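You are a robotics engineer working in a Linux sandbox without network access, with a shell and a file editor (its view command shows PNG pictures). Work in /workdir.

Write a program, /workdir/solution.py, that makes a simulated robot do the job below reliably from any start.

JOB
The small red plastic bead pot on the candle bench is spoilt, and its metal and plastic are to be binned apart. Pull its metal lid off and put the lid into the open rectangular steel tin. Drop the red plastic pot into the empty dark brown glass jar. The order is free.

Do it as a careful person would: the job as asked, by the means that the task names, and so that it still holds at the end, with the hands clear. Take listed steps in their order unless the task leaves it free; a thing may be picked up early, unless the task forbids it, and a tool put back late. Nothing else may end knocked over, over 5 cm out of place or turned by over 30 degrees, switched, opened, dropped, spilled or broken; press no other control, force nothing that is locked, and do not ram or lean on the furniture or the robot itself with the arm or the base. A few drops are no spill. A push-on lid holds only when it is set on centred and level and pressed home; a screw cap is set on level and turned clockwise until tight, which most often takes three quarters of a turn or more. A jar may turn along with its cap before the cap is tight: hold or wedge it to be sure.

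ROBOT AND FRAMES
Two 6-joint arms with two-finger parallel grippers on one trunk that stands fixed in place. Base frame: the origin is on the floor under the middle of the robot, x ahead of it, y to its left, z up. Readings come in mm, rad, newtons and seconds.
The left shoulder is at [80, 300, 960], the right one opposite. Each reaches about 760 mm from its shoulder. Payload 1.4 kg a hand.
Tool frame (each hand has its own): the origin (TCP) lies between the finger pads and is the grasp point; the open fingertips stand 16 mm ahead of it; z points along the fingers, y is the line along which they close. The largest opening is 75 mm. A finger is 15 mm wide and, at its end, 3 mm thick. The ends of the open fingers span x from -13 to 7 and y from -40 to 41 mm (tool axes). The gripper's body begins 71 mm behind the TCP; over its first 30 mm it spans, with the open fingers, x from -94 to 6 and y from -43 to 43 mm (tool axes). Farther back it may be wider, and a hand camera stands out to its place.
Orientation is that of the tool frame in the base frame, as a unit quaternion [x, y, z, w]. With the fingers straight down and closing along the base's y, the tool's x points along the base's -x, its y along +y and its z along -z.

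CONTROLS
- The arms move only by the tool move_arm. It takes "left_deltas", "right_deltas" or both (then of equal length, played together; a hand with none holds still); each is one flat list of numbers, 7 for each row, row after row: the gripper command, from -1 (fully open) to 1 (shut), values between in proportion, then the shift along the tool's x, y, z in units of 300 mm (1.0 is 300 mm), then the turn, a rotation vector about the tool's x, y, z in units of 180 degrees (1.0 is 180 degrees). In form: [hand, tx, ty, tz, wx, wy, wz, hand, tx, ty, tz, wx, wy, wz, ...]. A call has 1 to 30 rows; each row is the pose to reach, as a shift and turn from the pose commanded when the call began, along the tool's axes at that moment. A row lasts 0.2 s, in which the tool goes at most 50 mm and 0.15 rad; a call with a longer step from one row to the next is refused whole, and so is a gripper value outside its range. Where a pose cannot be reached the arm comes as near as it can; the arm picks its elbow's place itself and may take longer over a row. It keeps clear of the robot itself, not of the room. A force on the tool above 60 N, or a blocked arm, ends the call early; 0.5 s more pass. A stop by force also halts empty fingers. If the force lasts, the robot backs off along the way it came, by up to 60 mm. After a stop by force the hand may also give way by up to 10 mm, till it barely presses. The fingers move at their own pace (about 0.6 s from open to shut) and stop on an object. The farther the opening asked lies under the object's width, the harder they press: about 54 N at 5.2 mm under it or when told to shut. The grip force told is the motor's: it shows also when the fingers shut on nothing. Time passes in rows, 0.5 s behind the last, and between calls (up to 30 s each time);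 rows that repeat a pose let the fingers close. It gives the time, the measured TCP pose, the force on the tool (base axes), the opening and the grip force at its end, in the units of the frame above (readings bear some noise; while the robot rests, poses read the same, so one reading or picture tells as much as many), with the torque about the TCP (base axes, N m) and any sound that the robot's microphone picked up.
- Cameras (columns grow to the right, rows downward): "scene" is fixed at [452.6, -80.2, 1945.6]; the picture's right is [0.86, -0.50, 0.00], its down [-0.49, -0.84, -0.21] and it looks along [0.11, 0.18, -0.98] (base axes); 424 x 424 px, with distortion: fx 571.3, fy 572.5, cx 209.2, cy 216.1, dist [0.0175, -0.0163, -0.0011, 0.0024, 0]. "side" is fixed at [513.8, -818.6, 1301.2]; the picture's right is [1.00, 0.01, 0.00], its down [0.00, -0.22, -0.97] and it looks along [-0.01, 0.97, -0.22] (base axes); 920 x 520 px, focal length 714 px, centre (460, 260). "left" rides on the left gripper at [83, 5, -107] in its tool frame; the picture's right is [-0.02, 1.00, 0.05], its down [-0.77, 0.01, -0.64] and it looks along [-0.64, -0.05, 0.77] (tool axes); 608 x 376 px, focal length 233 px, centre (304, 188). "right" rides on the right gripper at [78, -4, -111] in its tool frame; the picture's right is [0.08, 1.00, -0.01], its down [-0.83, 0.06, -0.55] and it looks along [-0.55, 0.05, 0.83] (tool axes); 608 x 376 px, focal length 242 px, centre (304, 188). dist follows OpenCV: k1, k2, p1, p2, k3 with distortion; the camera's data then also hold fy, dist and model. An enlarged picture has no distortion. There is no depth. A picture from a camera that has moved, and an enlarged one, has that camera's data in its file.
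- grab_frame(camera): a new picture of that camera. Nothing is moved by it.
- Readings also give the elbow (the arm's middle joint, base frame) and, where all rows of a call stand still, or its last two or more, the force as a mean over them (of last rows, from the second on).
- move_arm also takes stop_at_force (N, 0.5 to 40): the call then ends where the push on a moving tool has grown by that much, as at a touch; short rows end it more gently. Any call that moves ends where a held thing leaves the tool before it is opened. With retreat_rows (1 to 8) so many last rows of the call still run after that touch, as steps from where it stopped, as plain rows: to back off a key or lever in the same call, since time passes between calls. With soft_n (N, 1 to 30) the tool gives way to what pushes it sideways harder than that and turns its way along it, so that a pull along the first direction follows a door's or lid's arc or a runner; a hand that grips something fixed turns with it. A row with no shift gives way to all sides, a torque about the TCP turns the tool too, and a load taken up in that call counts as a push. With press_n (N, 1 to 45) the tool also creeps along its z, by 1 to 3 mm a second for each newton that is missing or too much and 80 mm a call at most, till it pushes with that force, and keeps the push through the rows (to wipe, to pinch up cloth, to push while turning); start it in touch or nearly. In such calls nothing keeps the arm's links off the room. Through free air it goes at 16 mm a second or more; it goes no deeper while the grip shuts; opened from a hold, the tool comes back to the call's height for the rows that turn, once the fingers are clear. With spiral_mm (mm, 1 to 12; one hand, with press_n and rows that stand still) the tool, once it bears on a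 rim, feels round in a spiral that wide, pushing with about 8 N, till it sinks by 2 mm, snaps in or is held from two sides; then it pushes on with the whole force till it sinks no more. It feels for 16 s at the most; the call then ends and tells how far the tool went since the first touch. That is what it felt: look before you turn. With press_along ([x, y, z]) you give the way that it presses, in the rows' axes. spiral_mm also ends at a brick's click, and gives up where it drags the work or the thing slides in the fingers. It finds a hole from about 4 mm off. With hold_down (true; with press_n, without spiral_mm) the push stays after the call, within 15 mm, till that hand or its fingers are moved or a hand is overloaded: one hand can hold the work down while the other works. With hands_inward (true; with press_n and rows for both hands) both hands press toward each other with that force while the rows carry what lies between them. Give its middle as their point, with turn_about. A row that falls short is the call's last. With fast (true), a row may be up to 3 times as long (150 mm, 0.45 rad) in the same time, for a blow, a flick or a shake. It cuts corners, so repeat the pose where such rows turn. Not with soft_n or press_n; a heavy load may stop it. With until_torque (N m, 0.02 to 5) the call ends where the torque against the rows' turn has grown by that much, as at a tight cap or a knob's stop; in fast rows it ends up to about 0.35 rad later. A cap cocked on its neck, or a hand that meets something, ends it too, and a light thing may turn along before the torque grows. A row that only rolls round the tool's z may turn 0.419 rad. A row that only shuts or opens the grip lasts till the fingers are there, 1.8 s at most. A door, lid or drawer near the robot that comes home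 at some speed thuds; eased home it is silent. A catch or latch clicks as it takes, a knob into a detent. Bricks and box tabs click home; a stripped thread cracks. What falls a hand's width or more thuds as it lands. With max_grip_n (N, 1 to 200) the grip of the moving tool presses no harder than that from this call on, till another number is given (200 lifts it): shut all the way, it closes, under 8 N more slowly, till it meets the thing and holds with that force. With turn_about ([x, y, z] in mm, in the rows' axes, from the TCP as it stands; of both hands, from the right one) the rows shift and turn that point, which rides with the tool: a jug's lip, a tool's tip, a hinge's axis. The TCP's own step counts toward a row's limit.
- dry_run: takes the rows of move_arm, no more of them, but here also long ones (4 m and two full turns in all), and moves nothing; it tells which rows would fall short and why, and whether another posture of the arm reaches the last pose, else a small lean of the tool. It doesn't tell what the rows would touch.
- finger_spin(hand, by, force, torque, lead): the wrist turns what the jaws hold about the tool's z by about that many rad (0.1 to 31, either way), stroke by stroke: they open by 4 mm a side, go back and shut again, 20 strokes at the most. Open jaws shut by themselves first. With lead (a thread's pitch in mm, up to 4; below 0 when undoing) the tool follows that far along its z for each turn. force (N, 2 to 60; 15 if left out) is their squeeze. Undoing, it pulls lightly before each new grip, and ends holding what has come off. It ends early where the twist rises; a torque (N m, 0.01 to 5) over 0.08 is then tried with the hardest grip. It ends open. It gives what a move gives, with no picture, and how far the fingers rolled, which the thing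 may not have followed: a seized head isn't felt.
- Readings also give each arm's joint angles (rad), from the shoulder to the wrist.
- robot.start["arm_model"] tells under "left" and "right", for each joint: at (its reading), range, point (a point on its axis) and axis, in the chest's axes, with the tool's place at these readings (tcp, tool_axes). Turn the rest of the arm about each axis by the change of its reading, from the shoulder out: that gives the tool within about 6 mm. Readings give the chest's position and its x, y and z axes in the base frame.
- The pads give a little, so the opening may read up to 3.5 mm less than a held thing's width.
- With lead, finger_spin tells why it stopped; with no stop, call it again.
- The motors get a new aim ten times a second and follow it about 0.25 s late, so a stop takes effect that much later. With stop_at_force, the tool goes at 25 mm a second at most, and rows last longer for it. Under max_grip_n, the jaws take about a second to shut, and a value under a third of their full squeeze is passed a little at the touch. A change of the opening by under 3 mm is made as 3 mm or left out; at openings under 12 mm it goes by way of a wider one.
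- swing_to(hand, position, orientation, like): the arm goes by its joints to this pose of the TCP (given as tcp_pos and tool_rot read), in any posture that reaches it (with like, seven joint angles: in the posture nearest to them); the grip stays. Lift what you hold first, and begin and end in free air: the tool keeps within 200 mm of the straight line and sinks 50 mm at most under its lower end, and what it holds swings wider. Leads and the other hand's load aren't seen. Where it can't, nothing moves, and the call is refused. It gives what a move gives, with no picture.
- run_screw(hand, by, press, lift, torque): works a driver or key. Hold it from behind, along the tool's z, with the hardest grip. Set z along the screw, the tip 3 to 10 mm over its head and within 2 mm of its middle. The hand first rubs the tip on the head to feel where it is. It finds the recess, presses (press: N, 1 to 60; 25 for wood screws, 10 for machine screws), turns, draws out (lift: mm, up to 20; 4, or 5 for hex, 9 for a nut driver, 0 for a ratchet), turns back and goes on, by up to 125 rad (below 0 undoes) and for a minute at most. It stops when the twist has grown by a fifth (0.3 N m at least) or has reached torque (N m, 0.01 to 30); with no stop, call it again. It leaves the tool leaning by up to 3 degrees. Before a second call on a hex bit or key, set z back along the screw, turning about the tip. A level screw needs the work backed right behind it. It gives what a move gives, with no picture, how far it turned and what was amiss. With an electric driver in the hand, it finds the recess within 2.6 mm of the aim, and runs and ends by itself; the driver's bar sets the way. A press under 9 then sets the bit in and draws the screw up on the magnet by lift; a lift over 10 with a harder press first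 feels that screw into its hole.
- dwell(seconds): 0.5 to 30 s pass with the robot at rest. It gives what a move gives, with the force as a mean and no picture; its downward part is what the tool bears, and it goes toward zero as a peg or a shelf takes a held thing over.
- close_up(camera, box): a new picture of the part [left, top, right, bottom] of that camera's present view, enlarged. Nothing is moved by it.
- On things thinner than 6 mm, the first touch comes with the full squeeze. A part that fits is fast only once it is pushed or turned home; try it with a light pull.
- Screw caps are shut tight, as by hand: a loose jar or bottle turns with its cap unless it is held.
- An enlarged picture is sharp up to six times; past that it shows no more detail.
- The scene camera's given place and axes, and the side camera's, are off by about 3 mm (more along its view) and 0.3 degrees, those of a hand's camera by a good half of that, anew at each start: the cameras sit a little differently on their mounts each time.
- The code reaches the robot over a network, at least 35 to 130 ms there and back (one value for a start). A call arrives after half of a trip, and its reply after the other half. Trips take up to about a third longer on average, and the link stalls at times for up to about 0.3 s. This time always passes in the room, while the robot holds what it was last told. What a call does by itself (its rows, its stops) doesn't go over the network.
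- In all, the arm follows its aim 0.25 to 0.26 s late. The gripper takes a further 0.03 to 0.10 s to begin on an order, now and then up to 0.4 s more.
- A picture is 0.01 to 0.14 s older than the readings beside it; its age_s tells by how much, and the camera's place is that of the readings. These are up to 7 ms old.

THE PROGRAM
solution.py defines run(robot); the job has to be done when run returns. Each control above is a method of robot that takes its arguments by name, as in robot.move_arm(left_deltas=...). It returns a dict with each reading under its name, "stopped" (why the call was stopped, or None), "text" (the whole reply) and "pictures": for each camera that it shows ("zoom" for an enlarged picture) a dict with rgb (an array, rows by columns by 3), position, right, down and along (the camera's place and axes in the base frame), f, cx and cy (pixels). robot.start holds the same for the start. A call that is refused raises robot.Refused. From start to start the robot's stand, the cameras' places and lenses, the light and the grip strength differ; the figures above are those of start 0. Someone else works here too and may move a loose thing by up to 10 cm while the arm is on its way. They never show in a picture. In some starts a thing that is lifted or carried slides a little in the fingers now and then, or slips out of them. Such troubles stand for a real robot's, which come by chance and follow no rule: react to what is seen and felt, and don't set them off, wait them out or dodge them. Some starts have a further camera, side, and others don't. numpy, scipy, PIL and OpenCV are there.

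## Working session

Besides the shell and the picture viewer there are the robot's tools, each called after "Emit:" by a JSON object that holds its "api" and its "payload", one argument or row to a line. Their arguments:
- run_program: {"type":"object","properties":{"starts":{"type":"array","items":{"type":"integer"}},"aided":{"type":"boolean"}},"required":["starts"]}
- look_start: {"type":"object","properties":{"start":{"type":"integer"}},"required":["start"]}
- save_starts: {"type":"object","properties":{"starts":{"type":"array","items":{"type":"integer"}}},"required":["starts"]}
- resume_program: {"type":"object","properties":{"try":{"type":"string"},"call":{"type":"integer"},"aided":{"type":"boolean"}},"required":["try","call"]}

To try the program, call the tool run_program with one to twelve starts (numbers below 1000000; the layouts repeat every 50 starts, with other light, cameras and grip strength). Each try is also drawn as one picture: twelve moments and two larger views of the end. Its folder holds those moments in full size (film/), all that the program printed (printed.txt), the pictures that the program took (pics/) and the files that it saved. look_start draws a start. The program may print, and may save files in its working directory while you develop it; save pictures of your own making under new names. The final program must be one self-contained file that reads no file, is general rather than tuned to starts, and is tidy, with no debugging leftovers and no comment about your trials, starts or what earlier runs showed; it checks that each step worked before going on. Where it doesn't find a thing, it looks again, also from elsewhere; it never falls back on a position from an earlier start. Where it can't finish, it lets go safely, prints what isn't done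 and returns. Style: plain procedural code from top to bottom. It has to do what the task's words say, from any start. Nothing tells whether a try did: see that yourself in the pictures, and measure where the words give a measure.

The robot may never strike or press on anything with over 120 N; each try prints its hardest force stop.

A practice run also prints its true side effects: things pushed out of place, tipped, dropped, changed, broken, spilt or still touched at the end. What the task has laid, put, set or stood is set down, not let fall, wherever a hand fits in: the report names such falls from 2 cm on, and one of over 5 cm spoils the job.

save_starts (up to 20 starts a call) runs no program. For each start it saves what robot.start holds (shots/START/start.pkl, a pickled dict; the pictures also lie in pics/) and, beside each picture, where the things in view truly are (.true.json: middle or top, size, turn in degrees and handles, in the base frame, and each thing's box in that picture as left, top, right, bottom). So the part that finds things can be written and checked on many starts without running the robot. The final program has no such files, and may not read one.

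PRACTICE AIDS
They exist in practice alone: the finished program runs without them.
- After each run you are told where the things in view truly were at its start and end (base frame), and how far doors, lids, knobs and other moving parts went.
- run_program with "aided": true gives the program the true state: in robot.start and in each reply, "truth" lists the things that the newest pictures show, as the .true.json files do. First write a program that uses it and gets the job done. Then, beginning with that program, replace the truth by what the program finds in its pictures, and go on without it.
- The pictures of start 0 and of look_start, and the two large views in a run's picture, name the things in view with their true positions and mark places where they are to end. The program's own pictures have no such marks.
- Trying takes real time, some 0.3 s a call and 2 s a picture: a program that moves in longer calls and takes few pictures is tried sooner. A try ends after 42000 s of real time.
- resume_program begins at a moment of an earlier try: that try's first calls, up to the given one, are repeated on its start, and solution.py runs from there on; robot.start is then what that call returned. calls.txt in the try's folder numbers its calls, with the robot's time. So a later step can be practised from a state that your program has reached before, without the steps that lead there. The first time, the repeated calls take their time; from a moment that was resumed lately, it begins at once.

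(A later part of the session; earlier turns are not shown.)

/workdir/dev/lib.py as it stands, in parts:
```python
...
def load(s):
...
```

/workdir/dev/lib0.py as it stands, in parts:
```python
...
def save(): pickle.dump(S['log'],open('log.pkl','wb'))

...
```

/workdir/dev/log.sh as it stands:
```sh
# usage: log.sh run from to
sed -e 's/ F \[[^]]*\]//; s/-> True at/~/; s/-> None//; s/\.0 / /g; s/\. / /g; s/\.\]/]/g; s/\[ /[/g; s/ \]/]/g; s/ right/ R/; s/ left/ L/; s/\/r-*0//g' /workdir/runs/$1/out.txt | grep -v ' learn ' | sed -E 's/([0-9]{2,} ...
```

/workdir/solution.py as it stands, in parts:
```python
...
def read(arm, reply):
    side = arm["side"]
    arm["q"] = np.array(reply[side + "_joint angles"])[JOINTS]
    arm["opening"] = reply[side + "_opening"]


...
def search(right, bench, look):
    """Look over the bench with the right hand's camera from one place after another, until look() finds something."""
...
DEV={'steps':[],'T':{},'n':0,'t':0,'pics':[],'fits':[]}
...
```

Emit:
{"api": "run_program", "payload": {
  "starts": [51042,50839,40815,40713,40509],
  "aided": true
}}

```text
start 51042: the program ran to its end; ended at 108 s after 113 calls; force stops 0; side effects: none; picture: runs/043_start51042/film.png
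truly, at the start (base frame, mm): pot of beads middle [510.0, -192.0, 924.0], turned -11.0 degrees; empty candle jar middle [711.0, -35.0, 943.0], turned -17.0 degrees; bead pot lid middle [510.0, -192.0, 949.0], turned -11.0 degrees; wax mould middle [641.0, -322.0, 929.0], turned -22.0 degrees; wax block middle [569.0, 73.0, 926.0], turned -134.0 degrees; grimy ring middle [639.0, -455.0, 907.0], turned 7.0 degrees; wicks drawer middle [675.0, 384.0, 688.0], slid to 0.0 (shut 0.0, open 400.0); wax blocks drawer middle [641.0, -151.0, 688.0], slid to 0.0 (shut 0.0, open 400.0); wax melter tap middle [747.0, 346.0, 1088.0], turned to 0.0 degrees (shut 0.0, open 90.0); wax melter temperature dial middle [795.0, 312.0, 994.0], turned to 0.0 degrees (shut 0.0, open 180.0); ultrasonic cleaner start key middle [746.0, -567.0, 936.0], slid to -0.0 (shut 0.0, open 2.0)
truly, at the end (base frame, mm): pot of beads middle [704.0, -36.0, 930.0], turned -2.0 degrees; empty candle jar middle [707.0, -32.0, 943.0], turned -17.0 degrees; wax mould middle [640.0, -323.0, 929.0], turned -22.0 degrees; bead pot lid middle [647.0, -324.0, 913.0], turned -86.0 degrees; grimy ring middle [639.0, -455.0, 907.0], turned 7.0 degrees; wax block middle [569.0, 73.0, 926.0], turned -134.0 degrees; wax melter tap middle [747.0, 346.0, 1088.0], turned to 0.0 degrees (shut 0.0, open 90.0); wax melter temperature dial middle [795.0, 312.0, 994.0], turned to 0.0 degrees (shut 0.0, open 180.0); wicks drawer middle [675.0, 384.0, 688.0], slid to 0.0 (shut 0.0, open 400.0); ultrasonic cleaner start key middle [746.0, -567.0, 936.0], slid to -0.0 (shut 0.0, open 2.0); wax melter middle [838.0, 369.0, 1039.0], turned -94.0 degrees; wax blocks drawer middle [641.0, -151.0, 688.0], slid to 0.0 (shut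 0.0, open 400.0)
truly, parts that move: wicks drawer slides from 0 (shut) to 400 (open) mm: 0 at the start, 0 to 0 on the way, 0 at the end; wax blocks drawer slides from 0 (shut) to 400 (open) mm: 0 at the start, 0 to 0 on the way, 0 at the end; wax melter tap turns from 0 (shut) to 90 (open) degrees: 0 at the start, 0 to 0 on the way, 0 at the end; wax melter temperature dial turns from 0 (shut) to 180 (open) degrees: 0 at the start, 0 to 0 on the way, 0 at the end; ultrasonic cleaner start key slides from 0 (shut) to 2 (open) mm: -0 at the start, -0 to -0 on the way, -0 at the end; wax melter lid turns from 0 (shut) to 100 (open) degrees: -0 at the start, -0 to -0 on the way, -0 at the end; scent oils drawer slides from 0 (shut) to 400 (open) mm: 0 at the start, 0 to 0 on the way, 0 at the end
Done: the lid is in the tin and the pot is in the jar.

start 50839: the program ran to its end; ended at 116 s after 118 calls; force stops 0; side effects: none; picture: runs/043_start50839/film.png
truly, at the start (base frame, mm): pot of beads middle [539.0, -211.0, 915.0], turned -6.0 degrees; empty candle jar middle [728.0, -65.0, 933.0], turned -10.0 degrees; bead pot lid middle [539.0, -211.0, 940.0], turned -6.0 degrees; grimy ring middle [532.0, -493.0, 897.0], turned 15.0 degrees; wax mould middle [674.0, -336.0, 920.0], turned -6.0 degrees; wax blocks drawer middle [664.0, -194.0, 679.0], slid to 0.0 (shut 0.0, open 400.0); wax block middle [685.0, 62.0, 916.0], turned -38.0 degrees; wicks drawer middle [729.0, 338.0, 679.0], slid to 0.0 (shut 0.0, open 400.0); wax melter tap middle [798.0, 297.0, 1078.0], turned to 0.0 degrees (shut 0.0, open 90.0)
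truly, at the end (base frame, mm): pot of beads middle [739.0, -60.0, 921.0], turned 18.0 degrees; empty candle jar middle [728.0, -65.0, 933.0], turned -10.0 degrees; grimy ring middle [532.0, -493.0, 897.0], turned 15.0 degrees; bead pot lid middle [661.0, -341.0, 904.0], turned -63.0 degrees; wax mould middle [674.0, -337.0, 920.0], turned -6.0 degrees; wax melter tap middle [798.0, 297.0, 1078.0], turned to 0.0 degrees (shut 0.0, open 90.0); wax block middle [685.0, 62.0, 916.0], turned -38.0 degrees; wax melter temperature dial middle [844.0, 259.0, 985.0], turned to 0.0 degrees (shut 0.0, open 180.0); wicks drawer middle [729.0, 338.0, 679.0], slid to 0.0 (shut 0.0, open 400.0); wax blocks drawer middle [664.0, -194.0, 679.0], slid to 0.0 (shut 0.0, open 400.0); wax melter middle [891.0, 314.0, 1030.0], turned -97.0 degrees; ultrasonic cleaner start key middle [745.0, -615.0, 927.0], slid to -0.0 (shut 0.0, open 2.0)
truly, parts that move: wax blocks drawer slides from 0 (shut) to 400 (open) mm: 0 at the start, 0 to 0 on the way, 0 at the end; wicks drawer slides from 0 (shut) to 400 (open) mm: 0 at the start, 0 to 0 on the way, 0 at the end; wax melter tap turns from 0 (shut) to 90 (open) degrees: 0 at the start, 0 to 0 on the way, 0 at the end; ultrasonic cleaner start key slides from 0 (shut) to 2 (open) mm: -0 at the start, -0 to -0 on the way, -0 at the end; wax melter temperature dial turns from 0 (shut) to 180 (open) degrees: 0 at the start, 0 to 0 on the way, 0 at the end; wax melter lid turns from 0 (shut) to 100 (open) degrees: -0 at the start, -0 to -0 on the way, -0 at the end
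Done: the lid is in the tin and the pot is in the jar.

start 40815: the program ran to its end; ended at 99 s after 107 calls; force stops 0; side effects: none; picture: runs/043_start40815/film.png
truly, at the start (base frame, mm): pot of beads middle [548.0, -122.0, 920.0], turned 21.0 degrees; empty candle jar middle [721.0, 65.0, 938.0], turned -13.0 degrees; wax block middle [575.0, 147.0, 922.0], turned -26.0 degrees; bead pot lid middle [548.0, -122.0, 945.0], turned 21.0 degrees; grimy ring middle [665.0, -351.0, 902.0], turned 50.0 degrees; wax mould middle [707.0, -252.0, 925.0], turned -3.0 degrees; wicks drawer middle [621.0, 471.0, 684.0], slid to 0.0 (shut 0.0, open 400.0); wax melter temperature dial middle [750.0, 419.0, 990.0], turned to 0.0 degrees (shut 0.0, open 180.0); wax melter tap middle [697.0, 445.0, 1083.0], turned to 0.0 degrees (shut 0.0, open 90.0); wax blocks drawer middle [675.0, -63.0, 684.0], slid to 0.0 (shut 0.0, open 400.0)
truly, at the end (base frame, mm): pot of beads middle [708.0, 77.0, 926.0], turned 33.0 degrees; empty candle jar middle [719.0, 66.0, 938.0], turned -13.0 degrees; grimy ring middle [665.0, -351.0, 902.0], turned 50.0 degrees; bead pot lid middle [692.0, -256.0, 909.0], turned -48.0 degrees; wax block middle [575.0, 147.0, 922.0], turned -26.0 degrees; wax mould middle [707.0, -254.0, 925.0], turned -2.0 degrees; wax melter tap middle [697.0, 445.0, 1083.0], turned to 0.0 degrees (shut 0.0, open 90.0); wax melter temperature dial middle [750.0, 419.0, 990.0], turned to 0.0 degrees (shut 0.0, open 180.0); ultrasonic cleaner start key middle [846.0, -456.0, 932.0], slid to -0.0 (shut 0.0, open 2.0); wicks drawer middle [621.0, 471.0, 684.0], slid to 0.0 (shut 0.0, open 400.0)
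truly, parts that move: wicks drawer slides from 0 (shut) to 400 (open) mm: 0 at the start, 0 to 0 on the way, 0 at the end; wax melter temperature dial turns from 0 (shut) to 180 (open) degrees: 0 at the start, 0 to 0 on the way, 0 at the end; wax melter tap turns from 0 (shut) to 90 (open) degrees: 0 at the start, 0 to 0 on the way, 0 at the end; wax blocks drawer slides from 0 (shut) to 400 (open) mm: 0 at the start, 0 to 0 on the way, 0 at the end; ultrasonic cleaner start key slides from 0 (shut) to 2 (open) mm: -0 at the start, -0 to -0 on the way, -0 at the end; scent oils drawer slides from 0 (shut) to 400 (open) mm: 0 at the start, 0 to 0 on the way, 0 at the end
Done: the lid is in the tin and the pot is in the jar.

start 40713: the program ran to its end; ended at 101 s after 114 calls; force stops 0; side effects: none; picture: runs/043_start40713/film.png
truly, at the start (base frame, mm): pot of beads middle [490.0, -180.0, 926.0], turned 6.0 degrees; empty candle jar middle [678.0, -10.0, 945.0], turned 8.0 degrees; bead pot lid middle [490.0, -180.0, 952.0], turned 6.0 degrees; grimy ring middle [503.0, -436.0, 909.0], turned 19.0 degrees; wax block middle [621.0, 169.0, 929.0], turned -113.0 degrees; wax mould middle [623.0, -307.0, 931.0], turned -1.0 degrees; wicks drawer middle [660.0, 398.0, 691.0], slid to 0.0 (shut 0.0, open 400.0); wax melter tap middle [731.0, 359.0, 1090.0], turned to 0.0 degrees (shut 0.0, open 90.0); wax blocks drawer middle [617.0, -137.0, 691.0], slid to 0.0 (shut 0.0, open 400.0)
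truly, at the end (base frame, mm): pot of beads middle [687.0, -14.0, 934.0], turned 95.0 degrees; empty candle jar middle [679.0, -10.0, 945.0], turned 8.0 degrees; grimy ring middle [503.0, -436.0, 909.0], turned 19.0 degrees; wax block middle [621.0, 169.0, 929.0], turned -113.0 degrees; wax mould middle [623.0, -307.0, 931.0], turned -2.0 degrees; bead pot lid middle [625.0, -308.0, 915.0], turned -47.0 degrees; wax melter tap middle [731.0, 359.0, 1090.0], turned to 0.0 degrees (shut 0.0, open 90.0); wax melter temperature dial middle [778.0, 323.0, 996.0], turned to 0.0 degrees (shut 0.0, open 180.0); wicks drawer middle [660.0, 398.0, 691.0], slid to 0.0 (shut 0.0, open 400.0); ultrasonic cleaner start key middle [715.0, -555.0, 938.0], slid to -0.0 (shut 0.0, open 2.0)
truly, parts that move: wicks drawer slides from 0 (shut) to 400 (open) mm: 0 at the start, 0 to 0 on the way, 0 at the end; wax melter tap turns from 0 (shut) to 90 (open) degrees: 0 at the start, 0 to 0 on the way, 0 at the end; wax blocks drawer slides from 0 (shut) to 400 (open) mm: 0 at the start, 0 to 0 on the way, 0 at the end; wax melter temperature dial turns from 0 (shut) to 180 (open) degrees: 0 at the start, 0 to 0 on the way, 0 at the end; ultrasonic cleaner start key slides from 0 (shut) to 2 (open) mm: -0 at the start, -0 to -0 on the way, -0 at the end; scent oils drawer slides from 0 (shut) to 400 (open) mm: 0 at the start, 0 to 0 on the way, 0 at the end
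Done: the lid is in the tin and the pot is in the jar.

start 40509: the program ran to its end; ended at 112 s after 117 calls; force stops 0; side effects: none; picture: runs/043_start40509/film.png
truly, at the start (base frame, mm): pot of beads middle [555.0, -118.0, 911.0], turned 11.0 degrees; empty candle jar middle [752.0, 19.0, 929.0], turned -17.0 degrees; wax block middle [588.0, 180.0, 912.0], turned -93.0 degrees; bead pot lid middle [555.0, -118.0, 936.0], turned 11.0 degrees; grimy ring middle [593.0, -464.0, 893.0], turned -52.0 degrees; wax mould middle [674.0, -280.0, 916.0], turned 15.0 degrees; wax blocks drawer middle [677.0, -101.0, 675.0], slid to 0.0 (shut 0.0, open 400.0); wicks drawer middle [717.0, 434.0, 675.0], slid to 0.0 (shut 0.0, open 400.0); ultrasonic cleaner start key middle [776.0, -518.0, 923.0], slid to -0.0 (shut 0.0, open 2.0); wax melter tap middle [788.0, 395.0, 1074.0], turned to 0.0 degrees (shut 0.0, open 90.0)
truly, at the end (base frame, mm): pot of beads middle [757.0, 17.0, 918.0], turned 104.0 degrees; empty candle jar middle [749.0, 21.0, 929.0], turned -17.0 degrees; wax block middle [588.0, 180.0, 912.0], turned -93.0 degrees; grimy ring middle [593.0, -464.0, 893.0], turned -52.0 degrees; bead pot lid middle [657.0, -284.0, 900.0], turned -27.0 degrees; wax mould middle [674.0, -280.0, 916.0], turned 15.0 degrees; wax melter tap middle [788.0, 395.0, 1074.0], turned to 0.0 degrees (shut 0.0, open 90.0); wax melter temperature dial middle [836.0, 360.0, 981.0], turned to 0.0 degrees (shut 0.0, open 180.0); ultrasonic cleaner start key middle [776.0, -518.0, 923.0], slid to -0.0 (shut 0.0, open 2.0); wicks drawer middle [717.0, 434.0, 675.0], slid to 0.0 (shut 0.0, open 400.0)
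truly, parts that move: wax blocks drawer slides from 0 (shut) to 400 (open) mm: 0 at the start, 0 to 0 on the way, 0 at the end; wicks drawer slides from 0 (shut) to 400 (open) mm: 0 at the start, 0 to 0 on the way, 0 at the end; ultrasonic cleaner start key slides from 0 (shut) to 2 (open) mm: -0 at the start, -0 to -0 on the way, -0 at the end; wax melter tap turns from 0 (shut) to 90 (open) degrees: 0 at the start, 0 to 0 on the way, 0 at the end; wax melter temperature dial turns from 0 (shut) to 180 (open) degrees: 0 at the start, 0 to 0 on the way, 0 at the end; wax melter lid turns from 0 (shut) to 100 (open) degrees: -0 at the start, -0 to -0 on the way, -0 at the end; scent oils drawer slides from 0 (shut) to 400 (open) mm: 0 at the start, 0 to 0 on the way, 0 at the end
Done: the lid is in the tin and the pot is in the jar.
```

```bash
cd /workdir && for s in 51042 50839 40815 40713 40509; do echo == $s; sh dev/log.sh 043_start$s | grep -E 'see_neck|see_load.*False' | cut -c1-110; sh dev/log.sh 043_start$s | grep -B1 -E 'grip (L 62|R 51)' | grep pot-jar; done; rm -rf dev/src_v7; cp -r src dev/src_v7; cat src/*.py > solution.py; python - <<'EOF'
import ast,re,collections
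s=open('/workdir/solution.py').read();t=ast.parse(s)
names=collections.Counter(n.id for n in ast.walk(t) if isinstance(n,ast.Name) and isinstance(n.ctx,ast.Load))
defs=[n.name for n in t.body if isinstance(n,ast.FunctionDef)]+[x.id for n in t.body if isinstance(n,ast.Assign) for x in ast.walk(n.targets[0]) if isinstance(x,ast.Name)]
print('unused',[d for d in defs if not names[d]], 'dups',[d for d,c in collections.Counter(defs).items() if c>1])
print([l for l in s.split('\n') if re.search(r'truth|DEV|open\(|imwrite|pickle',l)], max(len(l) for l in s.split('\n')))
EOF
```

```text
== 51042
109 t104 see_neck R [718 -40 978] -> ([718 -33 970], False) [-5.2 -0.2 1]
   pot-jar [-3  -4 -13] lid-tin [7 -2  4]
== 50839
114 t112 see_neck R [736 -65 962] -> ([738 -65 957], False) [2.4 3 4.6]
   pot-jar [11   5 -12] lid-tin [-14   0   7]
== 40815
103 t95 see_neck L [728 63 971] -> ([725 60 970], False) [0.8 1.3 3.1]
   pot-jar [-11  11 -12] lid-tin [-13  -1   8]
== 40713
109 t97 see_neck R [677 -9.9 974] -> ([678 -6.5 970], False) [-9.5 -3 -0.5]
   pot-jar [ 8  -4 -11] lid-tin [2 -1  2]
== 40509
113 t108 see_neck L [762 23 957] -> ([760 21 957], False) [-4.8 -0.6 3.1]
   pot-jar [ 8  -4 -11] lid-tin [-16  -4   2]
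unused ['run'] dups []
[] 132
```

Emit:
{"api": "run_program", "payload": {
  "starts": [60108,60210,60312,60414,60516,60618,60720,60822,60924,61026,61128,61242]
}}

```text
start 60108: the program ran to its end; ended at 101 s after 103 calls; force stops 0; side effects: none; picture: runs/044_start60108/film.png
truly, at the start (base frame, mm): pot of beads middle [485.0, -85.0, 927.0], turned 12.0 degrees; empty candle jar middle [687.0, 89.0, 945.0], turned 13.0 degrees; wax block middle [508.0, 239.0, 930.0], turned -95.0 degrees; grimy ring middle [577.0, -328.0, 910.0], turned 55.0 degrees; bead pot lid middle [485.0, -85.0, 952.0], turned 12.0 degrees; wax mould middle [626.0, -217.0, 932.0], turned 3.0 degrees; wicks drawer middle [611.0, 489.0, 691.0], slid to 0.0 (shut 0.0, open 400.0); wax blocks drawer middle [616.0, -48.0, 691.0], slid to 0.0 (shut 0.0, open 400.0)
truly, at the end (base frame, mm): pot of beads middle [658.0, 98.0, 933.0], turned 83.0 degrees; empty candle jar middle [672.0, 94.0, 945.0], turned 12.0 degrees; wax block middle [508.0, 239.0, 930.0], turned -95.0 degrees; grimy ring middle [577.0, -328.0, 910.0], turned 55.0 degrees; wax mould middle [626.0, -219.0, 932.0], turned 4.0 degrees; bead pot lid middle [626.0, -220.0, 916.0], turned -43.0 degrees; wax melter tap middle [685.0, 456.0, 1090.0], turned to 0.0 degrees (shut 0.0, open 90.0); wax melter temperature dial middle [736.0, 425.0, 997.0], turned to 0.0 degrees (shut 0.0, open 180.0); ultrasonic cleaner start key middle [751.0, -455.0, 939.0], slid to -0.0 (shut 0.0, open 2.0); wicks drawer middle [611.0, 489.0, 691.0], slid to 0.0 (shut 0.0, open 400.0)
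truly, parts that move: wicks drawer slides from 0 (shut) to 400 (open) mm: 0 at the start, 0 to 0 on the way, 0 at the end; wax blocks drawer slides from 0 (shut) to 400 (open) mm: 0 at the start, 0 to 0 on the way, 0 at the end; wax melter tap turns from 0 (shut) to 90 (open) degrees: 0 at the start, 0 to 0 on the way, 0 at the end; ultrasonic cleaner start key slides from 0 (shut) to 2 (open) mm: -0 at the start, -0 to -0 on the way, -0 at the end; wax melter temperature dial turns from 0 (shut) to 180 (open) degrees: 0 at the start, 0 to 0 on the way, 0 at the end; scent oils drawer slides from 0 (shut) to 400 (open) mm: 0 at the start, 0 to 0 on the way, 0 at the end
Done: the lid is in the tin and the pot is in the jar.

start 60210: the program ran to its end; ended at 109 s after 110 calls; force stops 0; side effects: none; picture: runs/044_start60210/film.png
truly, at the start (base frame, mm): pot of beads middle [519.0, -155.0, 916.0], turned 14.0 degrees; empty candle jar middle [721.0, 11.0, 934.0], turned 13.0 degrees; bead pot lid middle [519.0, -155.0, 941.0], turned 14.0 degrees; wax mould middle [637.0, -307.0, 921.0], turned 8.0 degrees; wax block middle [612.0, 183.0, 917.0], turned -123.0 degrees; grimy ring middle [582.0, -504.0, 898.0], turned 48.0 degrees; wax blocks drawer middle [646.0, -123.0, 680.0], slid to 0.0 (shut 0.0, open 400.0); wicks drawer middle [700.0, 411.0, 680.0], slid to 0.0 (shut 0.0, open 400.0); ultrasonic cleaner start key middle [736.0, -542.0, 928.0], slid to -0.0 (shut 0.0, open 2.0); wax melter tap middle [770.0, 371.0, 1079.0], turned to 0.0 degrees (shut 0.0, open 90.0)
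truly, at the end (base frame, mm): pot of beads middle [711.0, 15.0, 922.0], turned 0.0 degrees; empty candle jar middle [721.0, 11.0, 934.0], turned 13.0 degrees; wax block middle [612.0, 183.0, 917.0], turned -123.0 degrees; wax mould middle [636.0, -309.0, 921.0], turned 9.0 degrees; bead pot lid middle [640.0, -307.0, 905.0], turned -28.0 degrees; grimy ring middle [582.0, -504.0, 898.0], turned 48.0 degrees; wax melter tap middle [770.0, 371.0, 1079.0], turned to 0.0 degrees (shut 0.0, open 90.0); wax melter temperature dial middle [817.0, 334.0, 986.0], turned to 0.0 degrees (shut 0.0, open 180.0); wicks drawer middle [700.0, 411.0, 680.0], slid to 0.0 (shut 0.0, open 400.0); ultrasonic cleaner start key middle [736.0, -542.0, 928.0], slid to -0.0 (shut 0.0, open 2.0); wax melter middle [863.0, 390.0, 1031.0], turned -96.0 degrees
truly, parts that move: wax blocks drawer slides from 0 (shut) to 400 (open) mm: 0 at the start, 0 to 0 on the way, 0 at the end; wicks drawer slides from 0 (shut) to 400 (open) mm: 0 at the start, 0 to 0 on the way, 0 at the end; ultrasonic cleaner start key slides from 0 (shut) to 2 (open) mm: -0 at the start, -0 to -0 on the way, -0 at the end; wax melter tap turns from 0 (shut) to 90 (open) degrees: 0 at the start, 0 to 0 on the way, 0 at the end; wax melter temperature dial turns from 0 (shut) to 180 (open) degrees: 0 at the start, 0 to 0 on the way, 0 at the end; wax melter lid turns from 0 (shut) to 100 (open) degrees: -0 at the start, -0 to -0 on the way, -0 at the end; scent oils drawer slides from 0 (shut) to 400 (open) mm: 0 at the start, 0 to 0 on the way, 0 at the end
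Done: the lid is in the tin and the pot is in the jar.

start 60312: the program ran to its end; ended at 100 s after 110 calls; force stops 0; side effects: none; picture: runs/044_start60312/film.png
truly, at the start (base frame, mm): pot of beads middle [503.0, -225.0, 910.0], turned -8.0 degrees; empty candle jar middle [703.0, -53.0, 929.0], turned -19.0 degrees; bead pot lid middle [503.0, -225.0, 936.0], turned -8.0 degrees; wax block middle [545.0, 47.0, 912.0], turned -56.0 degrees; wax mould middle [640.0, -328.0, 915.0], turned -23.0 degrees; grimy ring middle [611.0, -478.0, 893.0], turned -8.0 degrees; wicks drawer middle [677.0, 348.0, 675.0], slid to 0.0 (shut 0.0, open 400.0); wax melter tap middle [747.0, 309.0, 1074.0], turned to 0.0 degrees (shut 0.0, open 90.0); wax blocks drawer middle [628.0, -186.0, 675.0], slid to 0.0 (shut 0.0, open 400.0); wax melter temperature dial middle [794.0, 273.0, 980.0], turned to 0.0 degrees (shut 0.0, open 180.0)
truly, at the end (base frame, mm): pot of beads middle [694.0, -43.0, 916.0], turned -5.0 degrees; empty candle jar middle [698.0, -50.0, 929.0], turned -18.0 degrees; wax mould middle [638.0, -330.0, 915.0], turned -22.0 degrees; bead pot lid middle [639.0, -334.0, 899.0], turned -84.0 degrees; grimy ring middle [611.0, -478.0, 893.0], turned -8.0 degrees; wax melter tap middle [747.0, 309.0, 1074.0], turned to 0.0 degrees (shut 0.0, open 90.0); wax block middle [545.0, 47.0, 912.0], turned -56.0 degrees; wax melter temperature dial middle [794.0, 273.0, 980.0], turned to 0.0 degrees (shut 0.0, open 180.0); wicks drawer middle [677.0, 348.0, 675.0], slid to 0.0 (shut 0.0, open 400.0); wax blocks drawer middle [628.0, -186.0, 675.0], slid to 0.0 (shut 0.0, open 400.0); ultrasonic cleaner start key middle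 [721.0, -604.0, 922.0], slid to -0.0 (shut 0.0, open 2.0); wax melter middle [839.0, 329.0, 1025.0], turned -95.0 degrees
truly, parts that move: wicks drawer slides from 0 (shut) to 400 (open) mm: 0 at the start, 0 to 0 on the way, 0 at the end; wax melter tap turns from 0 (shut) to 90 (open) degrees: 0 at the start, 0 to 0 on the way, 0 at the end; wax blocks drawer slides from 0 (shut) to 400 (open) mm: 0 at the start, 0 to 0 on the way, 0 at the end; wax melter temperature dial turns from 0 (shut) to 180 (open) degrees: 0 at the start, 0 to 0 on the way, 0 at the end; ultrasonic cleaner start key slides from 0 (shut) to 2 (open) mm: -0 at the start, -0 to -0 on the way, -0 at the end; wax melter lid turns from 0 (shut) to 100 (open) degrees: -0 at the start, -0 to -0 on the way, -0 at the end
Done: the lid is in the tin and the pot is in the jar.

start 60414: the program ran to its end; ended at 138 s after 128 calls; force stops 0; side effects: none; picture: runs/044_start60414/film.png
truly, at the start (base frame, mm): pot of beads middle [548.0, -126.0, 913.0], turned 14.0 degrees; empty candle jar middle [713.0, 40.0, 931.0], turned -14.0 degrees; wax block middle [595.0, 192.0, 914.0], turned -111.0 degrees; bead pot lid middle [548.0, -126.0, 938.0], turned 14.0 degrees; grimy ring middle [650.0, -419.0, 896.0], turned 56.0 degrees; wax mould middle [688.0, -249.0, 918.0], turned -12.0 degrees; wicks drawer middle [651.0, 446.0, 677.0], slid to 0.0 (shut 0.0, open 400.0); wax melter tap middle [725.0, 415.0, 1076.0], turned to 0.0 degrees (shut 0.0, open 90.0); wax blocks drawer middle [663.0, -90.0, 677.0], slid to 0.0 (shut 0.0, open 400.0)
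truly, at the end (base frame, mm): pot of beads middle [718.0, 46.0, 919.0], turned -129.0 degrees; empty candle jar middle [723.0, 34.0, 931.0], turned -15.0 degrees; wax block middle [595.0, 192.0, 914.0], turned -111.0 degrees; grimy ring middle [650.0, -419.0, 896.0], turned 56.0 degrees; bead pot lid middle [663.0, -250.0, 902.0], turned -55.0 degrees; wax mould middle [688.0, -249.0, 918.0], turned -11.0 degrees; wax melter tap middle [725.0, 415.0, 1076.0], turned to 0.0 degrees (shut 0.0, open 90.0); ultrasonic cleaner start key middle [803.0, -495.0, 925.0], slid to -0.0 (shut 0.0, open 2.0); wicks drawer middle [651.0, 446.0, 677.0], slid to 0.0 (shut 0.0, open 400.0)
truly, parts that move: wicks drawer slides from 0 (shut) to 400 (open) mm: 0 at the start, 0 to 0 on the way, 0 at the end; wax melter tap turns from 0 (shut) to 90 (open) degrees: 0 at the start, 0 to 0 on the way, 0 at the end; wax blocks drawer slides from 0 (shut) to 400 (open) mm: 0 at the start, 0 to 0 on the way, 0 at the end; ultrasonic cleaner start key slides from 0 (shut) to 2 (open) mm: -0 at the start, -0 to -0 on the way, -0 at the end; wax melter temperature dial turns from 0 (shut) to 180 (open) degrees: 0 at the start, 0 to 0 on the way, 0 at the end
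Done: the lid is in the tin and the pot is in the jar.

start 60516: the program ran to its end; ended at 123 s after 120 calls; force stops 0; side effects: none; picture: runs/044_start60516/film.png
truly, at the start (base frame, mm): pot of beads middle [556.0, -139.0, 929.0], turned -8.0 degrees; empty candle jar middle [722.0, 35.0, 948.0], turned -7.0 degrees; bead pot lid middle [556.0, -139.0, 954.0], turned -8.0 degrees; wax block middle [630.0, 95.0, 931.0], turned -107.0 degrees; wax mould middle [726.0, -289.0, 934.0], turned -17.0 degrees; wicks drawer middle [658.0, 437.0, 694.0], slid to 0.0 (shut 0.0, open 400.0); wax blocks drawer middle [682.0, -99.0, 694.0], slid to 0.0 (shut 0.0, open 400.0); wax melter tap middle [734.0, 407.0, 1093.0], turned to 0.0 degrees (shut 0.0, open 90.0); wax melter temperature dial middle [785.0, 378.0, 999.0], turned to 0.0 degrees (shut 0.0, open 180.0)
truly, at the end (base frame, mm): pot of beads middle [716.0, 19.0, 935.0], turned -123.0 degrees; empty candle jar middle [718.0, 36.0, 948.0], turned -8.0 degrees; grimy ring middle [616.0, -366.0, 912.0], turned -2.0 degrees; bead pot lid middle [717.0, -289.0, 918.0], turned -83.0 degrees; wax mould middle [724.0, -292.0, 934.0], turned -14.0 degrees; wax melter tap middle [734.0, 407.0, 1093.0], turned to 0.0 degrees (shut 0.0, open 90.0); wax block middle [630.0, 95.0, 931.0], turned -107.0 degrees; wax melter temperature dial middle [785.0, 378.0, 999.0], turned to 0.0 degrees (shut 0.0, open 180.0); ultrasonic cleaner start key middle [831.0, -501.0, 941.0], slid to -0.0 (shut 0.0, open 2.0); wicks drawer middle [658.0, 437.0, 694.0], slid to 0.0 (shut 0.0, open 400.0)
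truly, parts that move: wicks drawer slides from 0 (shut) to 400 (open) mm: 0 at the start, 0 to 0 on the way, 0 at the end; wax blocks drawer slides from 0 (shut) to 400 (open) mm: 0 at the start, 0 to 0 on the way, 0 at the end; wax melter tap turns from 0 (shut) to 90 (open) degrees: 0 at the start, 0 to 0 on the way, 0 at the end; wax melter temperature dial turns from 0 (shut) to 180 (open) degrees: 0 at the start, 0 to 0 on the way, 0 at the end; ultrasonic cleaner start key slides from 0 (shut) to 2 (open) mm: -0 at the start, -0 to -0 on the way, -0 at the end
Done: the lid is in the tin and the pot is in the jar.

start 60618: the program ran to its end; ended at 97 s after 102 calls; force stops 0; side effects: none; picture: runs/044_start60618/film.png
truly, at the start (base frame, mm): pot of beads middle [528.0, -64.0, 928.0], turned -7.0 degrees; empty candle jar middle [716.0, 123.0, 946.0], turned -7.0 degrees; wax block middle [609.0, 197.0, 932.0], turned -82.0 degrees; grimy ring middle [634.0, -361.0, 911.0], turned -2.0 degrees; bead pot lid middle [528.0, -64.0, 953.0], turned -7.0 degrees; wax mould middle [683.0, -176.0, 933.0], turned -9.0 degrees; wicks drawer middle [631.0, 518.0, 692.0], slid to 0.0 (shut 0.0, open 400.0); wax melter temperature dial middle [758.0, 460.0, 998.0], turned to 0.0 degrees (shut 0.0, open 180.0); wax melter tap middle [707.0, 489.0, 1091.0], turned to 0.0 degrees (shut 0.0, open 90.0); wax blocks drawer middle [660.0, -17.0, 692.0], slid to 0.0 (shut 0.0, open 400.0); scent oils drawer middle [689.0, -553.0, 692.0], slid to 0.0 (shut 0.0, open 400.0); ultrasonic cleaner start key middle [812.0, -418.0, 940.0], slid to -0.0 (shut 0.0, open 2.0)
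truly, at the end (base frame, mm): pot of beads middle [704.0, 117.0, 935.0], turned -62.0 degrees; empty candle jar middle [715.0, 123.0, 946.0], turned -7.0 degrees; grimy ring middle [634.0, -361.0, 911.0], turned -2.0 degrees; wax block middle [609.0, 197.0, 932.0], turned -82.0 degrees; bead pot lid middle [670.0, -178.0, 917.0], turned -79.0 degrees; wax mould middle [682.0, -178.0, 933.0], turned -9.0 degrees; wax melter tap middle [707.0, 489.0, 1091.0], turned to 0.0 degrees (shut 0.0, open 90.0); wax melter temperature dial middle [758.0, 460.0, 998.0], turned to 0.0 degrees (shut 0.0, open 180.0); ultrasonic cleaner start key middle [812.0, -418.0, 940.0], slid to -0.0 (shut 0.0, open 2.0)
truly, parts that move: wicks drawer slides from 0 (shut) to 400 (open) mm: 0 at the start, 0 to 0 on the way, 0 at the end; wax melter temperature dial turns from 0 (shut) to 180 (open) degrees: 0 at the start, 0 to 0 on the way, 0 at the end; wax melter tap turns from 0 (shut) to 90 (open) degrees: 0 at the start, 0 to 0 on the way, 0 at the end; wax blocks drawer slides from 0 (shut) to 400 (open) mm: 0 at the start, 0 to 0 on the way, 0 at the end; scent oils drawer slides from 0 (shut) to 400 (open) mm: 0 at the start, 0 to 0 on the way, 0 at the end; ultrasonic cleaner start key slides from 0 (shut) to 2 (open) mm: -0 at the start, -0 to -0 on the way, -0 at the end; wax melter lid turns from 0 (shut) to 100 (open) degrees: -0 at the start, -0 to -0 on the way, -0 at the end
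Done: the lid is in the tin and the pot is in the jar.

start 60720: the program ran to its end; ended at 111 s after 110 calls; force stops 0; side effects: none; picture: runs/044_start60720/film.png
truly, at the start (base frame, mm): pot of beads middle [572.0, -68.0, 928.0], turned -13.0 degrees; empty candle jar middle [742.0, 109.0, 947.0], turned 9.0 degrees; wax block middle [573.0, 252.0, 930.0], turned -60.0 degrees; grimy ring middle [620.0, -366.0, 911.0], turned -12.0 degrees; bead pot lid middle [572.0, -68.0, 953.0], turned -13.0 degrees; wax mould middle [687.0, -213.0, 933.0], turned -7.0 degrees; wicks drawer middle [670.0, 499.0, 692.0], slid to 0.0 (shut 0.0, open 400.0); wax blocks drawer middle [682.0, -38.0, 692.0], slid to 0.0 (shut 0.0, open 400.0); wax melter tap middle [745.0, 467.0, 1092.0], turned to 0.0 degrees (shut 0.0, open 90.0); wax melter temperature dial middle [795.0, 437.0, 998.0], turned to 0.0 degrees (shut 0.0, open 180.0); scent oils drawer middle [694.0, -574.0, 692.0], slid to 0.0 (shut 0.0, open 400.0)
truly, at the end (base frame, mm): pot of beads middle [738.0, 102.0, 934.0], turned -4.0 degrees; empty candle jar middle [739.0, 110.0, 947.0], turned 9.0 degrees; wax block middle [573.0, 252.0, 930.0], turned -60.0 degrees; grimy ring middle [620.0, -366.0, 911.0], turned -12.0 degrees; bead pot lid middle [675.0, -216.0, 917.0], turned -79.0 degrees; wax mould middle [685.0, -216.0, 933.0], turned -5.0 degrees; wax melter tap middle [745.0, 467.0, 1092.0], turned to 0.0 degrees (shut 0.0, open 90.0); wax melter temperature dial middle [795.0, 437.0, 998.0], turned to 0.0 degrees (shut 0.0, open 180.0); ultrasonic cleaner start key middle [822.0, -443.0, 940.0], slid to -0.0 (shut 0.0, open 2.0)
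truly, parts that move: wicks drawer slides from 0 (shut) to 400 (open) mm: 0 at the start, 0 to 0 on the way, 0 at the end; wax blocks drawer slides from 0 (shut) to 400 (open) mm: 0 at the start, 0 to 0 on the way, 0 at the end; wax melter tap turns from 0 (shut) to 90 (open) degrees: 0 at the start, 0 to 0 on the way, 0 at the end; wax melter temperature dial turns from 0 (shut) to 180 (open) degrees: 0 at the start, 0 to 0 on the way, 0 at the end; scent oils drawer slides from 0 (shut) to 400 (open) mm: 0 at the start, 0 to 0 on the way, 0 at the end; ultrasonic cleaner start key slides from 0 (shut) to 2 (open) mm: -0 at the start, -0 to -0 on the way, -0 at the end; wax melter lid turns from 0 (shut) to 100 (open) degrees: -0 at the start, -0 to -0 on the way, -0 at the end
Done: the lid is in the tin and the pot is in the jar.

start 60822: the program ran to its end; ended at 106 s after 105 calls; force stops 0; side effects: none; picture: runs/044_start60822/film.png
truly, at the start (base frame, mm): pot of beads middle [555.0, -180.0, 912.0], turned -25.0 degrees; empty candle jar middle [737.0, -6.0, 931.0], turned 6.0 degrees; bead pot lid middle [555.0, -180.0, 937.0], turned -25.0 degrees; grimy ring middle [579.0, -483.0, 895.0], turned -26.0 degrees; wax mould middle [701.0, -305.0, 917.0], turned 11.0 degrees; wax block middle [658.0, 120.0, 913.0], turned -85.0 degrees; wax blocks drawer middle [673.0, -140.0, 677.0], slid to 0.0 (shut 0.0, open 400.0); wicks drawer middle [717.0, 394.0, 677.0], slid to 0.0 (shut 0.0, open 400.0); wax melter tap middle [788.0, 355.0, 1076.0], turned to 0.0 degrees (shut 0.0, open 90.0)
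truly, at the end (base frame, mm): pot of beads middle [748.0, -2.0, 920.0], turned -80.0 degrees; empty candle jar middle [742.0, -9.0, 931.0], turned 4.0 degrees; grimy ring middle [579.0, -483.0, 895.0], turned -26.0 degrees; bead pot lid middle [694.0, -312.0, 901.0], turned -66.0 degrees; wax block middle [658.0, 120.0, 913.0], turned -85.0 degrees; wax mould middle [702.0, -308.0, 917.0], turned 11.0 degrees; wax melter tap middle [788.0, 355.0, 1076.0], turned to 0.0 degrees (shut 0.0, open 90.0); wax melter temperature dial middle [835.0, 320.0, 982.0], turned to 0.0 degrees (shut 0.0, open 180.0); wicks drawer middle [717.0, 394.0, 677.0], slid to 0.0 (shut 0.0, open 400.0); ultrasonic cleaner start key middle [770.0, -558.0, 924.0], slid to -0.0 (shut 0.0, open 2.0); wax melter middle [880.0, 376.0, 1027.0], turned -95.0 degrees
truly, parts that move: wax blocks drawer slides from 0 (shut) to 400 (open) mm: 0 at the start, 0 to 0 on the way, 0 at the end; wicks drawer slides from 0 (shut) to 400 (open) mm: 0 at the start, 0 to 0 on the way, 0 at the end; wax melter tap turns from 0 (shut) to 90 (open) degrees: 0 at the start, 0 to 0 on the way, 0 at the end; ultrasonic cleaner start key slides from 0 (shut) to 2 (open) mm: -0 at the start, -0 to -0 on the way, -0 at the end; wax melter temperature dial turns from 0 (shut) to 180 (open) degrees: 0 at the start, 0 to 0 on the way, 0 at the end; wax melter lid turns from 0 (shut) to 100 (open) degrees: -0 at the start, -0 to -0 on the way, -0 at the end
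Done: the lid is in the tin and the pot is in the jar.

start 60924: the program ran to its end; ended at 101 s after 106 calls; force stops 0; side effects: none; picture: runs/044_start60924/film.png
truly, at the start (base frame, mm): pot of beads middle [517.0, -37.0, 917.0], turned -9.0 degrees; empty candle jar middle [695.0, 125.0, 935.0], turned -9.0 degrees; grimy ring middle [594.0, -346.0, 899.0], turned -43.0 degrees; bead pot lid middle [517.0, -37.0, 942.0], turned -9.0 degrees; wax mould middle [665.0, -153.0, 922.0], turned -2.0 degrees; wax block middle [605.0, 221.0, 918.0], turned -66.0 degrees; scent oils drawer middle [668.0, -540.0, 681.0], slid to 0.0 (shut 0.0, open 400.0); wicks drawer middle [601.0, 531.0, 681.0], slid to 0.0 (shut 0.0, open 400.0); wax blocks drawer middle [634.0, -5.0, 681.0], slid to 0.0 (shut 0.0, open 400.0)
truly, at the end (base frame, mm): pot of beads middle [693.0, 106.0, 923.0], turned -51.0 degrees; empty candle jar middle [695.0, 121.0, 935.0], turned -8.0 degrees; grimy ring middle [594.0, -346.0, 899.0], turned -43.0 degrees; wax block middle [605.0, 221.0, 918.0], turned -66.0 degrees; bead pot lid middle [658.0, -159.0, 906.0], turned -73.0 degrees; wax mould middle [663.0, -158.0, 922.0], turned 0.0 degrees; wax melter tap middle [677.0, 502.0, 1080.0], turned to 0.0 degrees (shut 0.0, open 90.0); wax melter temperature dial middle [729.0, 474.0, 987.0], turned to 0.0 degrees (shut 0.0, open 180.0); ultrasonic cleaner start key middle [790.0, -404.0, 929.0], slid to -0.0 (shut 0.0, open 2.0); tarnished bangle middle [616.0, -695.0, 902.0], turned 4.0 degrees
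truly, parts that move: scent oils drawer slides from 0 (shut) to 400 (open) mm: 0 at the start, 0 to 0 on the way, 0 at the end; wicks drawer slides from 0 (shut) to 400 (open) mm: 0 at the start, 0 to 0 on the way, 0 at the end; wax blocks drawer slides from 0 (shut) to 400 (open) mm: 0 at the start, 0 to 0 on the way, 0 at the end; wax melter tap turns from 0 (shut) to 90 (open) degrees: 0 at the start, 0 to 0 on the way, 0 at the end; ultrasonic cleaner start key slides from 0 (shut) to 2 (open) mm: -0 at the start, -0 to -0 on the way, -0 at the end; wax melter temperature dial turns from 0 (shut) to 180 (open) degrees: 0 at the start, 0 to 0 on the way, 0 at the end
Done: the lid is in the tin and the pot is in the jar.

start 61026: the program ran to its end; ended at 99 s after 103 calls; force stops 0; side effects: none; picture: runs/044_start61026/film.png
truly, at the start (base frame, mm): pot of beads middle [541.0, -185.0, 919.0], turned 9.0 degrees; empty candle jar middle [733.0, -5.0, 938.0], turned 6.0 degrees; bead pot lid middle [541.0, -185.0, 944.0], turned 9.0 degrees; wax block middle [543.0, 102.0, 923.0], turned -91.0 degrees; grimy ring middle [624.0, -431.0, 902.0], turned 0.0 degrees; wax mould middle [685.0, -299.0, 924.0], turned -1.0 degrees; wicks drawer middle [678.0, 392.0, 684.0], slid to 0.0 (shut 0.0, open 400.0); wax blocks drawer middle [660.0, -144.0, 684.0], slid to 0.0 (shut 0.0, open 400.0); wax melter tap middle [750.0, 357.0, 1083.0], turned to 0.0 degrees (shut 0.0, open 90.0)
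truly, at the end (base frame, mm): pot of beads middle [741.0, -13.0, 925.0], turned -6.0 degrees; empty candle jar middle [730.0, -2.0, 938.0], turned 5.0 degrees; grimy ring middle [624.0, -431.0, 902.0], turned 0.0 degrees; wax block middle [543.0, 102.0, 923.0], turned -91.0 degrees; bead pot lid middle [674.0, -300.0, 908.0], turned -46.0 degrees; wax mould middle [685.0, -301.0, 924.0], turned 0.0 degrees; wax melter tap middle [750.0, 357.0, 1083.0], turned to 0.0 degrees (shut 0.0, open 90.0); wax melter temperature dial middle [799.0, 323.0, 989.0], turned to 0.0 degrees (shut 0.0, open 180.0); wicks drawer middle [678.0, 392.0, 684.0], slid to 0.0 (shut 0.0, open 400.0); ultrasonic cleaner start key middle [777.0, -556.0, 931.0], slid to -0.0 (shut 0.0, open 2.0); wax melter middle [841.0, 382.0, 1034.0], turned -92.0 degrees; wax blocks drawer middle [660.0, -144.0, 684.0], slid to 0.0 (shut 0.0, open 400.0)
truly, parts that move: wicks drawer slides from 0 (shut) to 400 (open) mm: 0 at the start, 0 to 0 on the way, 0 at the end; wax blocks drawer slides from 0 (shut) to 400 (open) mm: 0 at the start, 0 to 0 on the way, 0 at the end; wax melter tap turns from 0 (shut) to 90 (open) degrees: 0 at the start, 0 to 0 on the way, 0 at the end; wax melter temperature dial turns from 0 (shut) to 180 (open) degrees: 0 at the start, 0 to 0 on the way, 0 at the end; ultrasonic cleaner start key slides from 0 (shut) to 2 (open) mm: -0 at the start, -0 to -0 on the way, -0 at the end; wax melter lid turns from 0 (shut) to 100 (open) degrees: -0 at the start, -0 to -0 on the way, -0 at the end
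Done: the lid is in the tin and the pot is in the jar.

start 61128: the program ran to its end; ended at 96 s after 101 calls; force stops 0; side effects: none; picture: runs/044_start61128/film.png
truly, at the start (base frame, mm): pot of beads middle [538.0, -37.0, 918.0], turned 3.0 degrees; empty candle jar middle [690.0, 164.0, 936.0], turned -1.0 degrees; wax block middle [569.0, 289.0, 921.0], turned -133.0 degrees; grimy ring middle [651.0, -245.0, 900.0], turned 42.0 degrees; bead pot lid middle [538.0, -37.0, 943.0], turned 3.0 degrees; wax mould middle [671.0, -139.0, 923.0], turned 23.0 degrees; wicks drawer middle [603.0, 549.0, 682.0], slid to 0.0 (shut 0.0, open 400.0); wax melter temperature dial middle [732.0, 495.0, 988.0], turned to 0.0 degrees (shut 0.0, open 180.0); wax melter tap middle [680.0, 522.0, 1081.0], turned to 0.0 degrees (shut 0.0, open 90.0); scent oils drawer middle [688.0, -520.0, 682.0], slid to 0.0 (shut 0.0, open 400.0); ultrasonic cleaner start key middle [808.0, -382.0, 930.0], slid to -0.0 (shut 0.0, open 2.0); wax blocks drawer middle [646.0, 15.0, 682.0], slid to 0.0 (shut 0.0, open 400.0)
truly, at the end (base frame, mm): pot of beads middle [682.0, 167.0, 926.0], turned 25.0 degrees; empty candle jar middle [688.0, 162.0, 936.0], turned -2.0 degrees; wax block middle [569.0, 289.0, 921.0], turned -133.0 degrees; grimy ring middle [651.0, -245.0, 900.0], turned 42.0 degrees; bead pot lid middle [659.0, -144.0, 907.0], turned -36.0 degrees; wax mould middle [671.0, -139.0, 923.0], turned 24.0 degrees; wax melter tap middle [680.0, 522.0, 1081.0], turned to 0.0 degrees (shut 0.0, open 90.0); ultrasonic cleaner start key middle [808.0, -382.0, 930.0], slid to -0.0 (shut 0.0, open 2.0); wax melter temperature dial middle [732.0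, 495.0, 988.0], turned to 0.0 degrees (shut 0.0, open 180.0); tarnished bangle middle [639.0, -676.0, 903.0], turned 5.0 degrees
truly, parts that move: wicks drawer slides from 0 (shut) to 400 (open) mm: 0 at the start, 0 to 0 on the way, 0 at the end; wax melter temperature dial turns from 0 (shut) to 180 (open) degrees: 0 at the start, 0 to 0 on the way, 0 at the end; wax melter tap turns from 0 (shut) to 90 (open) degrees: 0 at the start, 0 to 0 on the way, 0 at the end; scent oils drawer slides from 0 (shut) to 400 (open) mm: 0 at the start, 0 to 0 on the way, 0 at the end; ultrasonic cleaner start key slides from 0 (shut) to 2 (open) mm: -0 at the start, -0 to -0 on the way, -0 at the end; wax blocks drawer slides from 0 (shut) to 400 (open) mm: 0 at the start, 0 to 0 on the way, 0 at the end; wax melter lid turns from 0 (shut) to 100 (open) degrees: -0 at the start, -0 to -0 on the way, -0 at the end
Done: the lid is in the tin and the pot is in the jar.

start 61242: the program ran to its end; ended at 105 s after 109 calls; force stops 0; side effects: none; picture: runs/044_start61242/film.png
truly, at the start (base frame, mm): pot of beads middle [510.0, -192.0, 924.0], turned -11.0 degrees; empty candle jar middle [711.0, -35.0, 943.0], turned -17.0 degrees; bead pot lid middle [510.0, -192.0, 949.0], turned -11.0 degrees; wax mould middle [641.0, -322.0, 929.0], turned -22.0 degrees; wax block middle [569.0, 73.0, 926.0], turned -134.0 degrees; grimy ring middle [639.0, -455.0, 907.0], turned 7.0 degrees; wax blocks drawer middle [641.0, -151.0, 688.0], slid to 0.0 (shut 0.0, open 400.0); wicks drawer middle [675.0, 384.0, 688.0], slid to 0.0 (shut 0.0, open 400.0); wax melter tap middle [747.0, 346.0, 1088.0], turned to 0.0 degrees (shut 0.0, open 90.0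); wax melter temperature dial middle [795.0, 312.0, 994.0], turned to 0.0 degrees (shut 0.0, open 180.0); ultrasonic cleaner start key middle [746.0, -567.0, 936.0], slid to -0.0 (shut 0.0, open 2.0)
truly, at the end (base frame, mm): pot of beads middle [710.0, -29.0, 932.0], turned 45.0 degrees; empty candle jar middle [701.0, -27.0, 943.0], turned -18.0 degrees; wax mould middle [640.0, -324.0, 929.0], turned -21.0 degrees; bead pot lid middle [647.0, -326.0, 913.0], turned -85.0 degrees; grimy ring middle [639.0, -455.0, 907.0], turned 7.0 degrees; wax block middle [569.0, 73.0, 926.0], turned -134.0 degrees; wax melter tap middle [747.0, 346.0, 1088.0], turned to 0.0 degrees (shut 0.0, open 90.0); wax melter temperature dial middle [795.0, 312.0, 994.0], turned to 0.0 degrees (shut 0.0, open 180.0); wicks drawer middle [675.0, 384.0, 688.0], slid to 0.0 (shut 0.0, open 400.0); ultrasonic cleaner start key middle [746.0, -567.0, 936.0], slid to -0.0 (shut 0.0, open 2.0); wax melter middle [838.0, 369.0, 1039.0], turned -94.0 degrees; wax blocks drawer middle [641.0, -151.0, 688.0], slid to 0.0 (shut 0.0, open 400.0)
truly, parts that move: wax blocks drawer slides from 0 (shut) to 400 (open) mm: 0 at the start, 0 to 0 on the way, 0 at the end; wicks drawer slides from 0 (shut) to 400 (open) mm: 0 at the start, 0 to 0 on the way, 0 at the end; wax melter tap turns from 0 (shut) to 90 (open) degrees: 0 at the start, 0 to 0 on the way, 0 at the end; wax melter temperature dial turns from 0 (shut) to 180 (open) degrees: 0 at the start, 0 to 0 on the way, 0 at the end; ultrasonic cleaner start key slides from 0 (shut) to 2 (open) mm: -0 at the start, -0 to -0 on the way, -0 at the end
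Done: the lid is in the tin and the pot is in the jar.
```

```bash
cd /workdir && cmp solution.py runs/044_start61242/solution.py && echo same; python - <<'EOF'
import glob,json,os
import numpy as np
from PIL import Image
for d in sorted(glob.glob('runs/044_*')):
    seq=''
    sc=np.array(json.load(open(d+'/pics/000_scene.json'))['position'])
    for f in sorted(glob.glob(d+'/pics/*.json')):
        if 'true' in f or os.path.basename(f).startswith('000'): continue
        j=json.load(open(f));k=os.path.basename(f)[4:-5]
        seq+={'left':'L','right':'R','scene':'S'}.get(k) or ('s' if np.linalg.norm(np.array(j['position'])-sc)<5 else 'z')
    print(d[14:],seq)
o=Image.new('RGB',(1440,960))
for r,s in enumerate((60414,60516)):
    for k,f in enumerate(sorted(glob.glob(f'runs/044_start{s}/film/*.png'))):
        i=Image.open(f);i.thumbnail((240,240));o.paste(i,(240*(k%6),240*(2*r+k//6)))
    print(s,[os.path.basename(f)[3:-4] for f in sorted(glob.glob(f'runs/044_start{s}/film/*.png'))])
o.save('v.png')
EOF
```

```text
same
60108 SsSSsSSssRzRzRzSssRzRzRzRzLzLzSsSsLzRzzLLszSssRzRzRzLzLSss
60210 SsSSsSSssRzRzRzSssRzRzRzRzLzLzSsSsLzRzzLLsLszSssRzRzRzRzLzLSss
60312 SsSSsSSssssRzRzRzSsssssRzRzRzRzLzLzSsSsLzRzzLLsLszSssRzRzRzRzRSss
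60414 SsSSsSSssRzRzRzSssRzRzRzRzLzLzSsSssSssRzRzRzSLSsSsLzRzzzSssLzLSss
60516 SsSSsSSssRzRzRzRzSssRzRzRzRzLzLzSsSsLzRzzLLsLsLszSssRzRzRzRzRzLzLSss
60618 SsSSsSSssRzRzRzSssRzRzRzRzLzLzSsSsLzRzzLLszSssRzRzRzLzLSss
60720 SsSSsSSssRzRzRzSssRzRzRzRzLzLzSsSsLzRzzLLsLszSssRzRzRzLzLSss
60822 SsSSsSSssRzRzRzSssRzRzRzRzLzLzSsSsLzRzzLLszSssRzRzRzRzRSss
60924 SsSSsSSssRzRzRzSssRzRzRzRzLzLzSsSsLzRzzLLszSssRzRzRzLzLSss
61026 SsSSsSSssRzRzRzSssRzRzRzRzLzLzSsSsLzRzzLLsLszSssRzRzRzRzRSss
61128 SsSSsSSssRzRzRzSssRzRzRzRzLzLzSsSsLzRzzLLszSssRzRzRzLzLSss
61242 SsSSsSSssRzRzRzSssRzRzRzRzLzLzSsSsLzRzzLLsLszSssRzRzRzRzRSss
60414 ['0s', '1s', '7s', '19s', '37s', '54s', '68s', '87s', '98s', '113s', '127s', '138s']
60516 ['0s', '1s', '6s', '18s', '30s', '42s', '59s', '67s', '80s', '101s', '112s', '123s']
```

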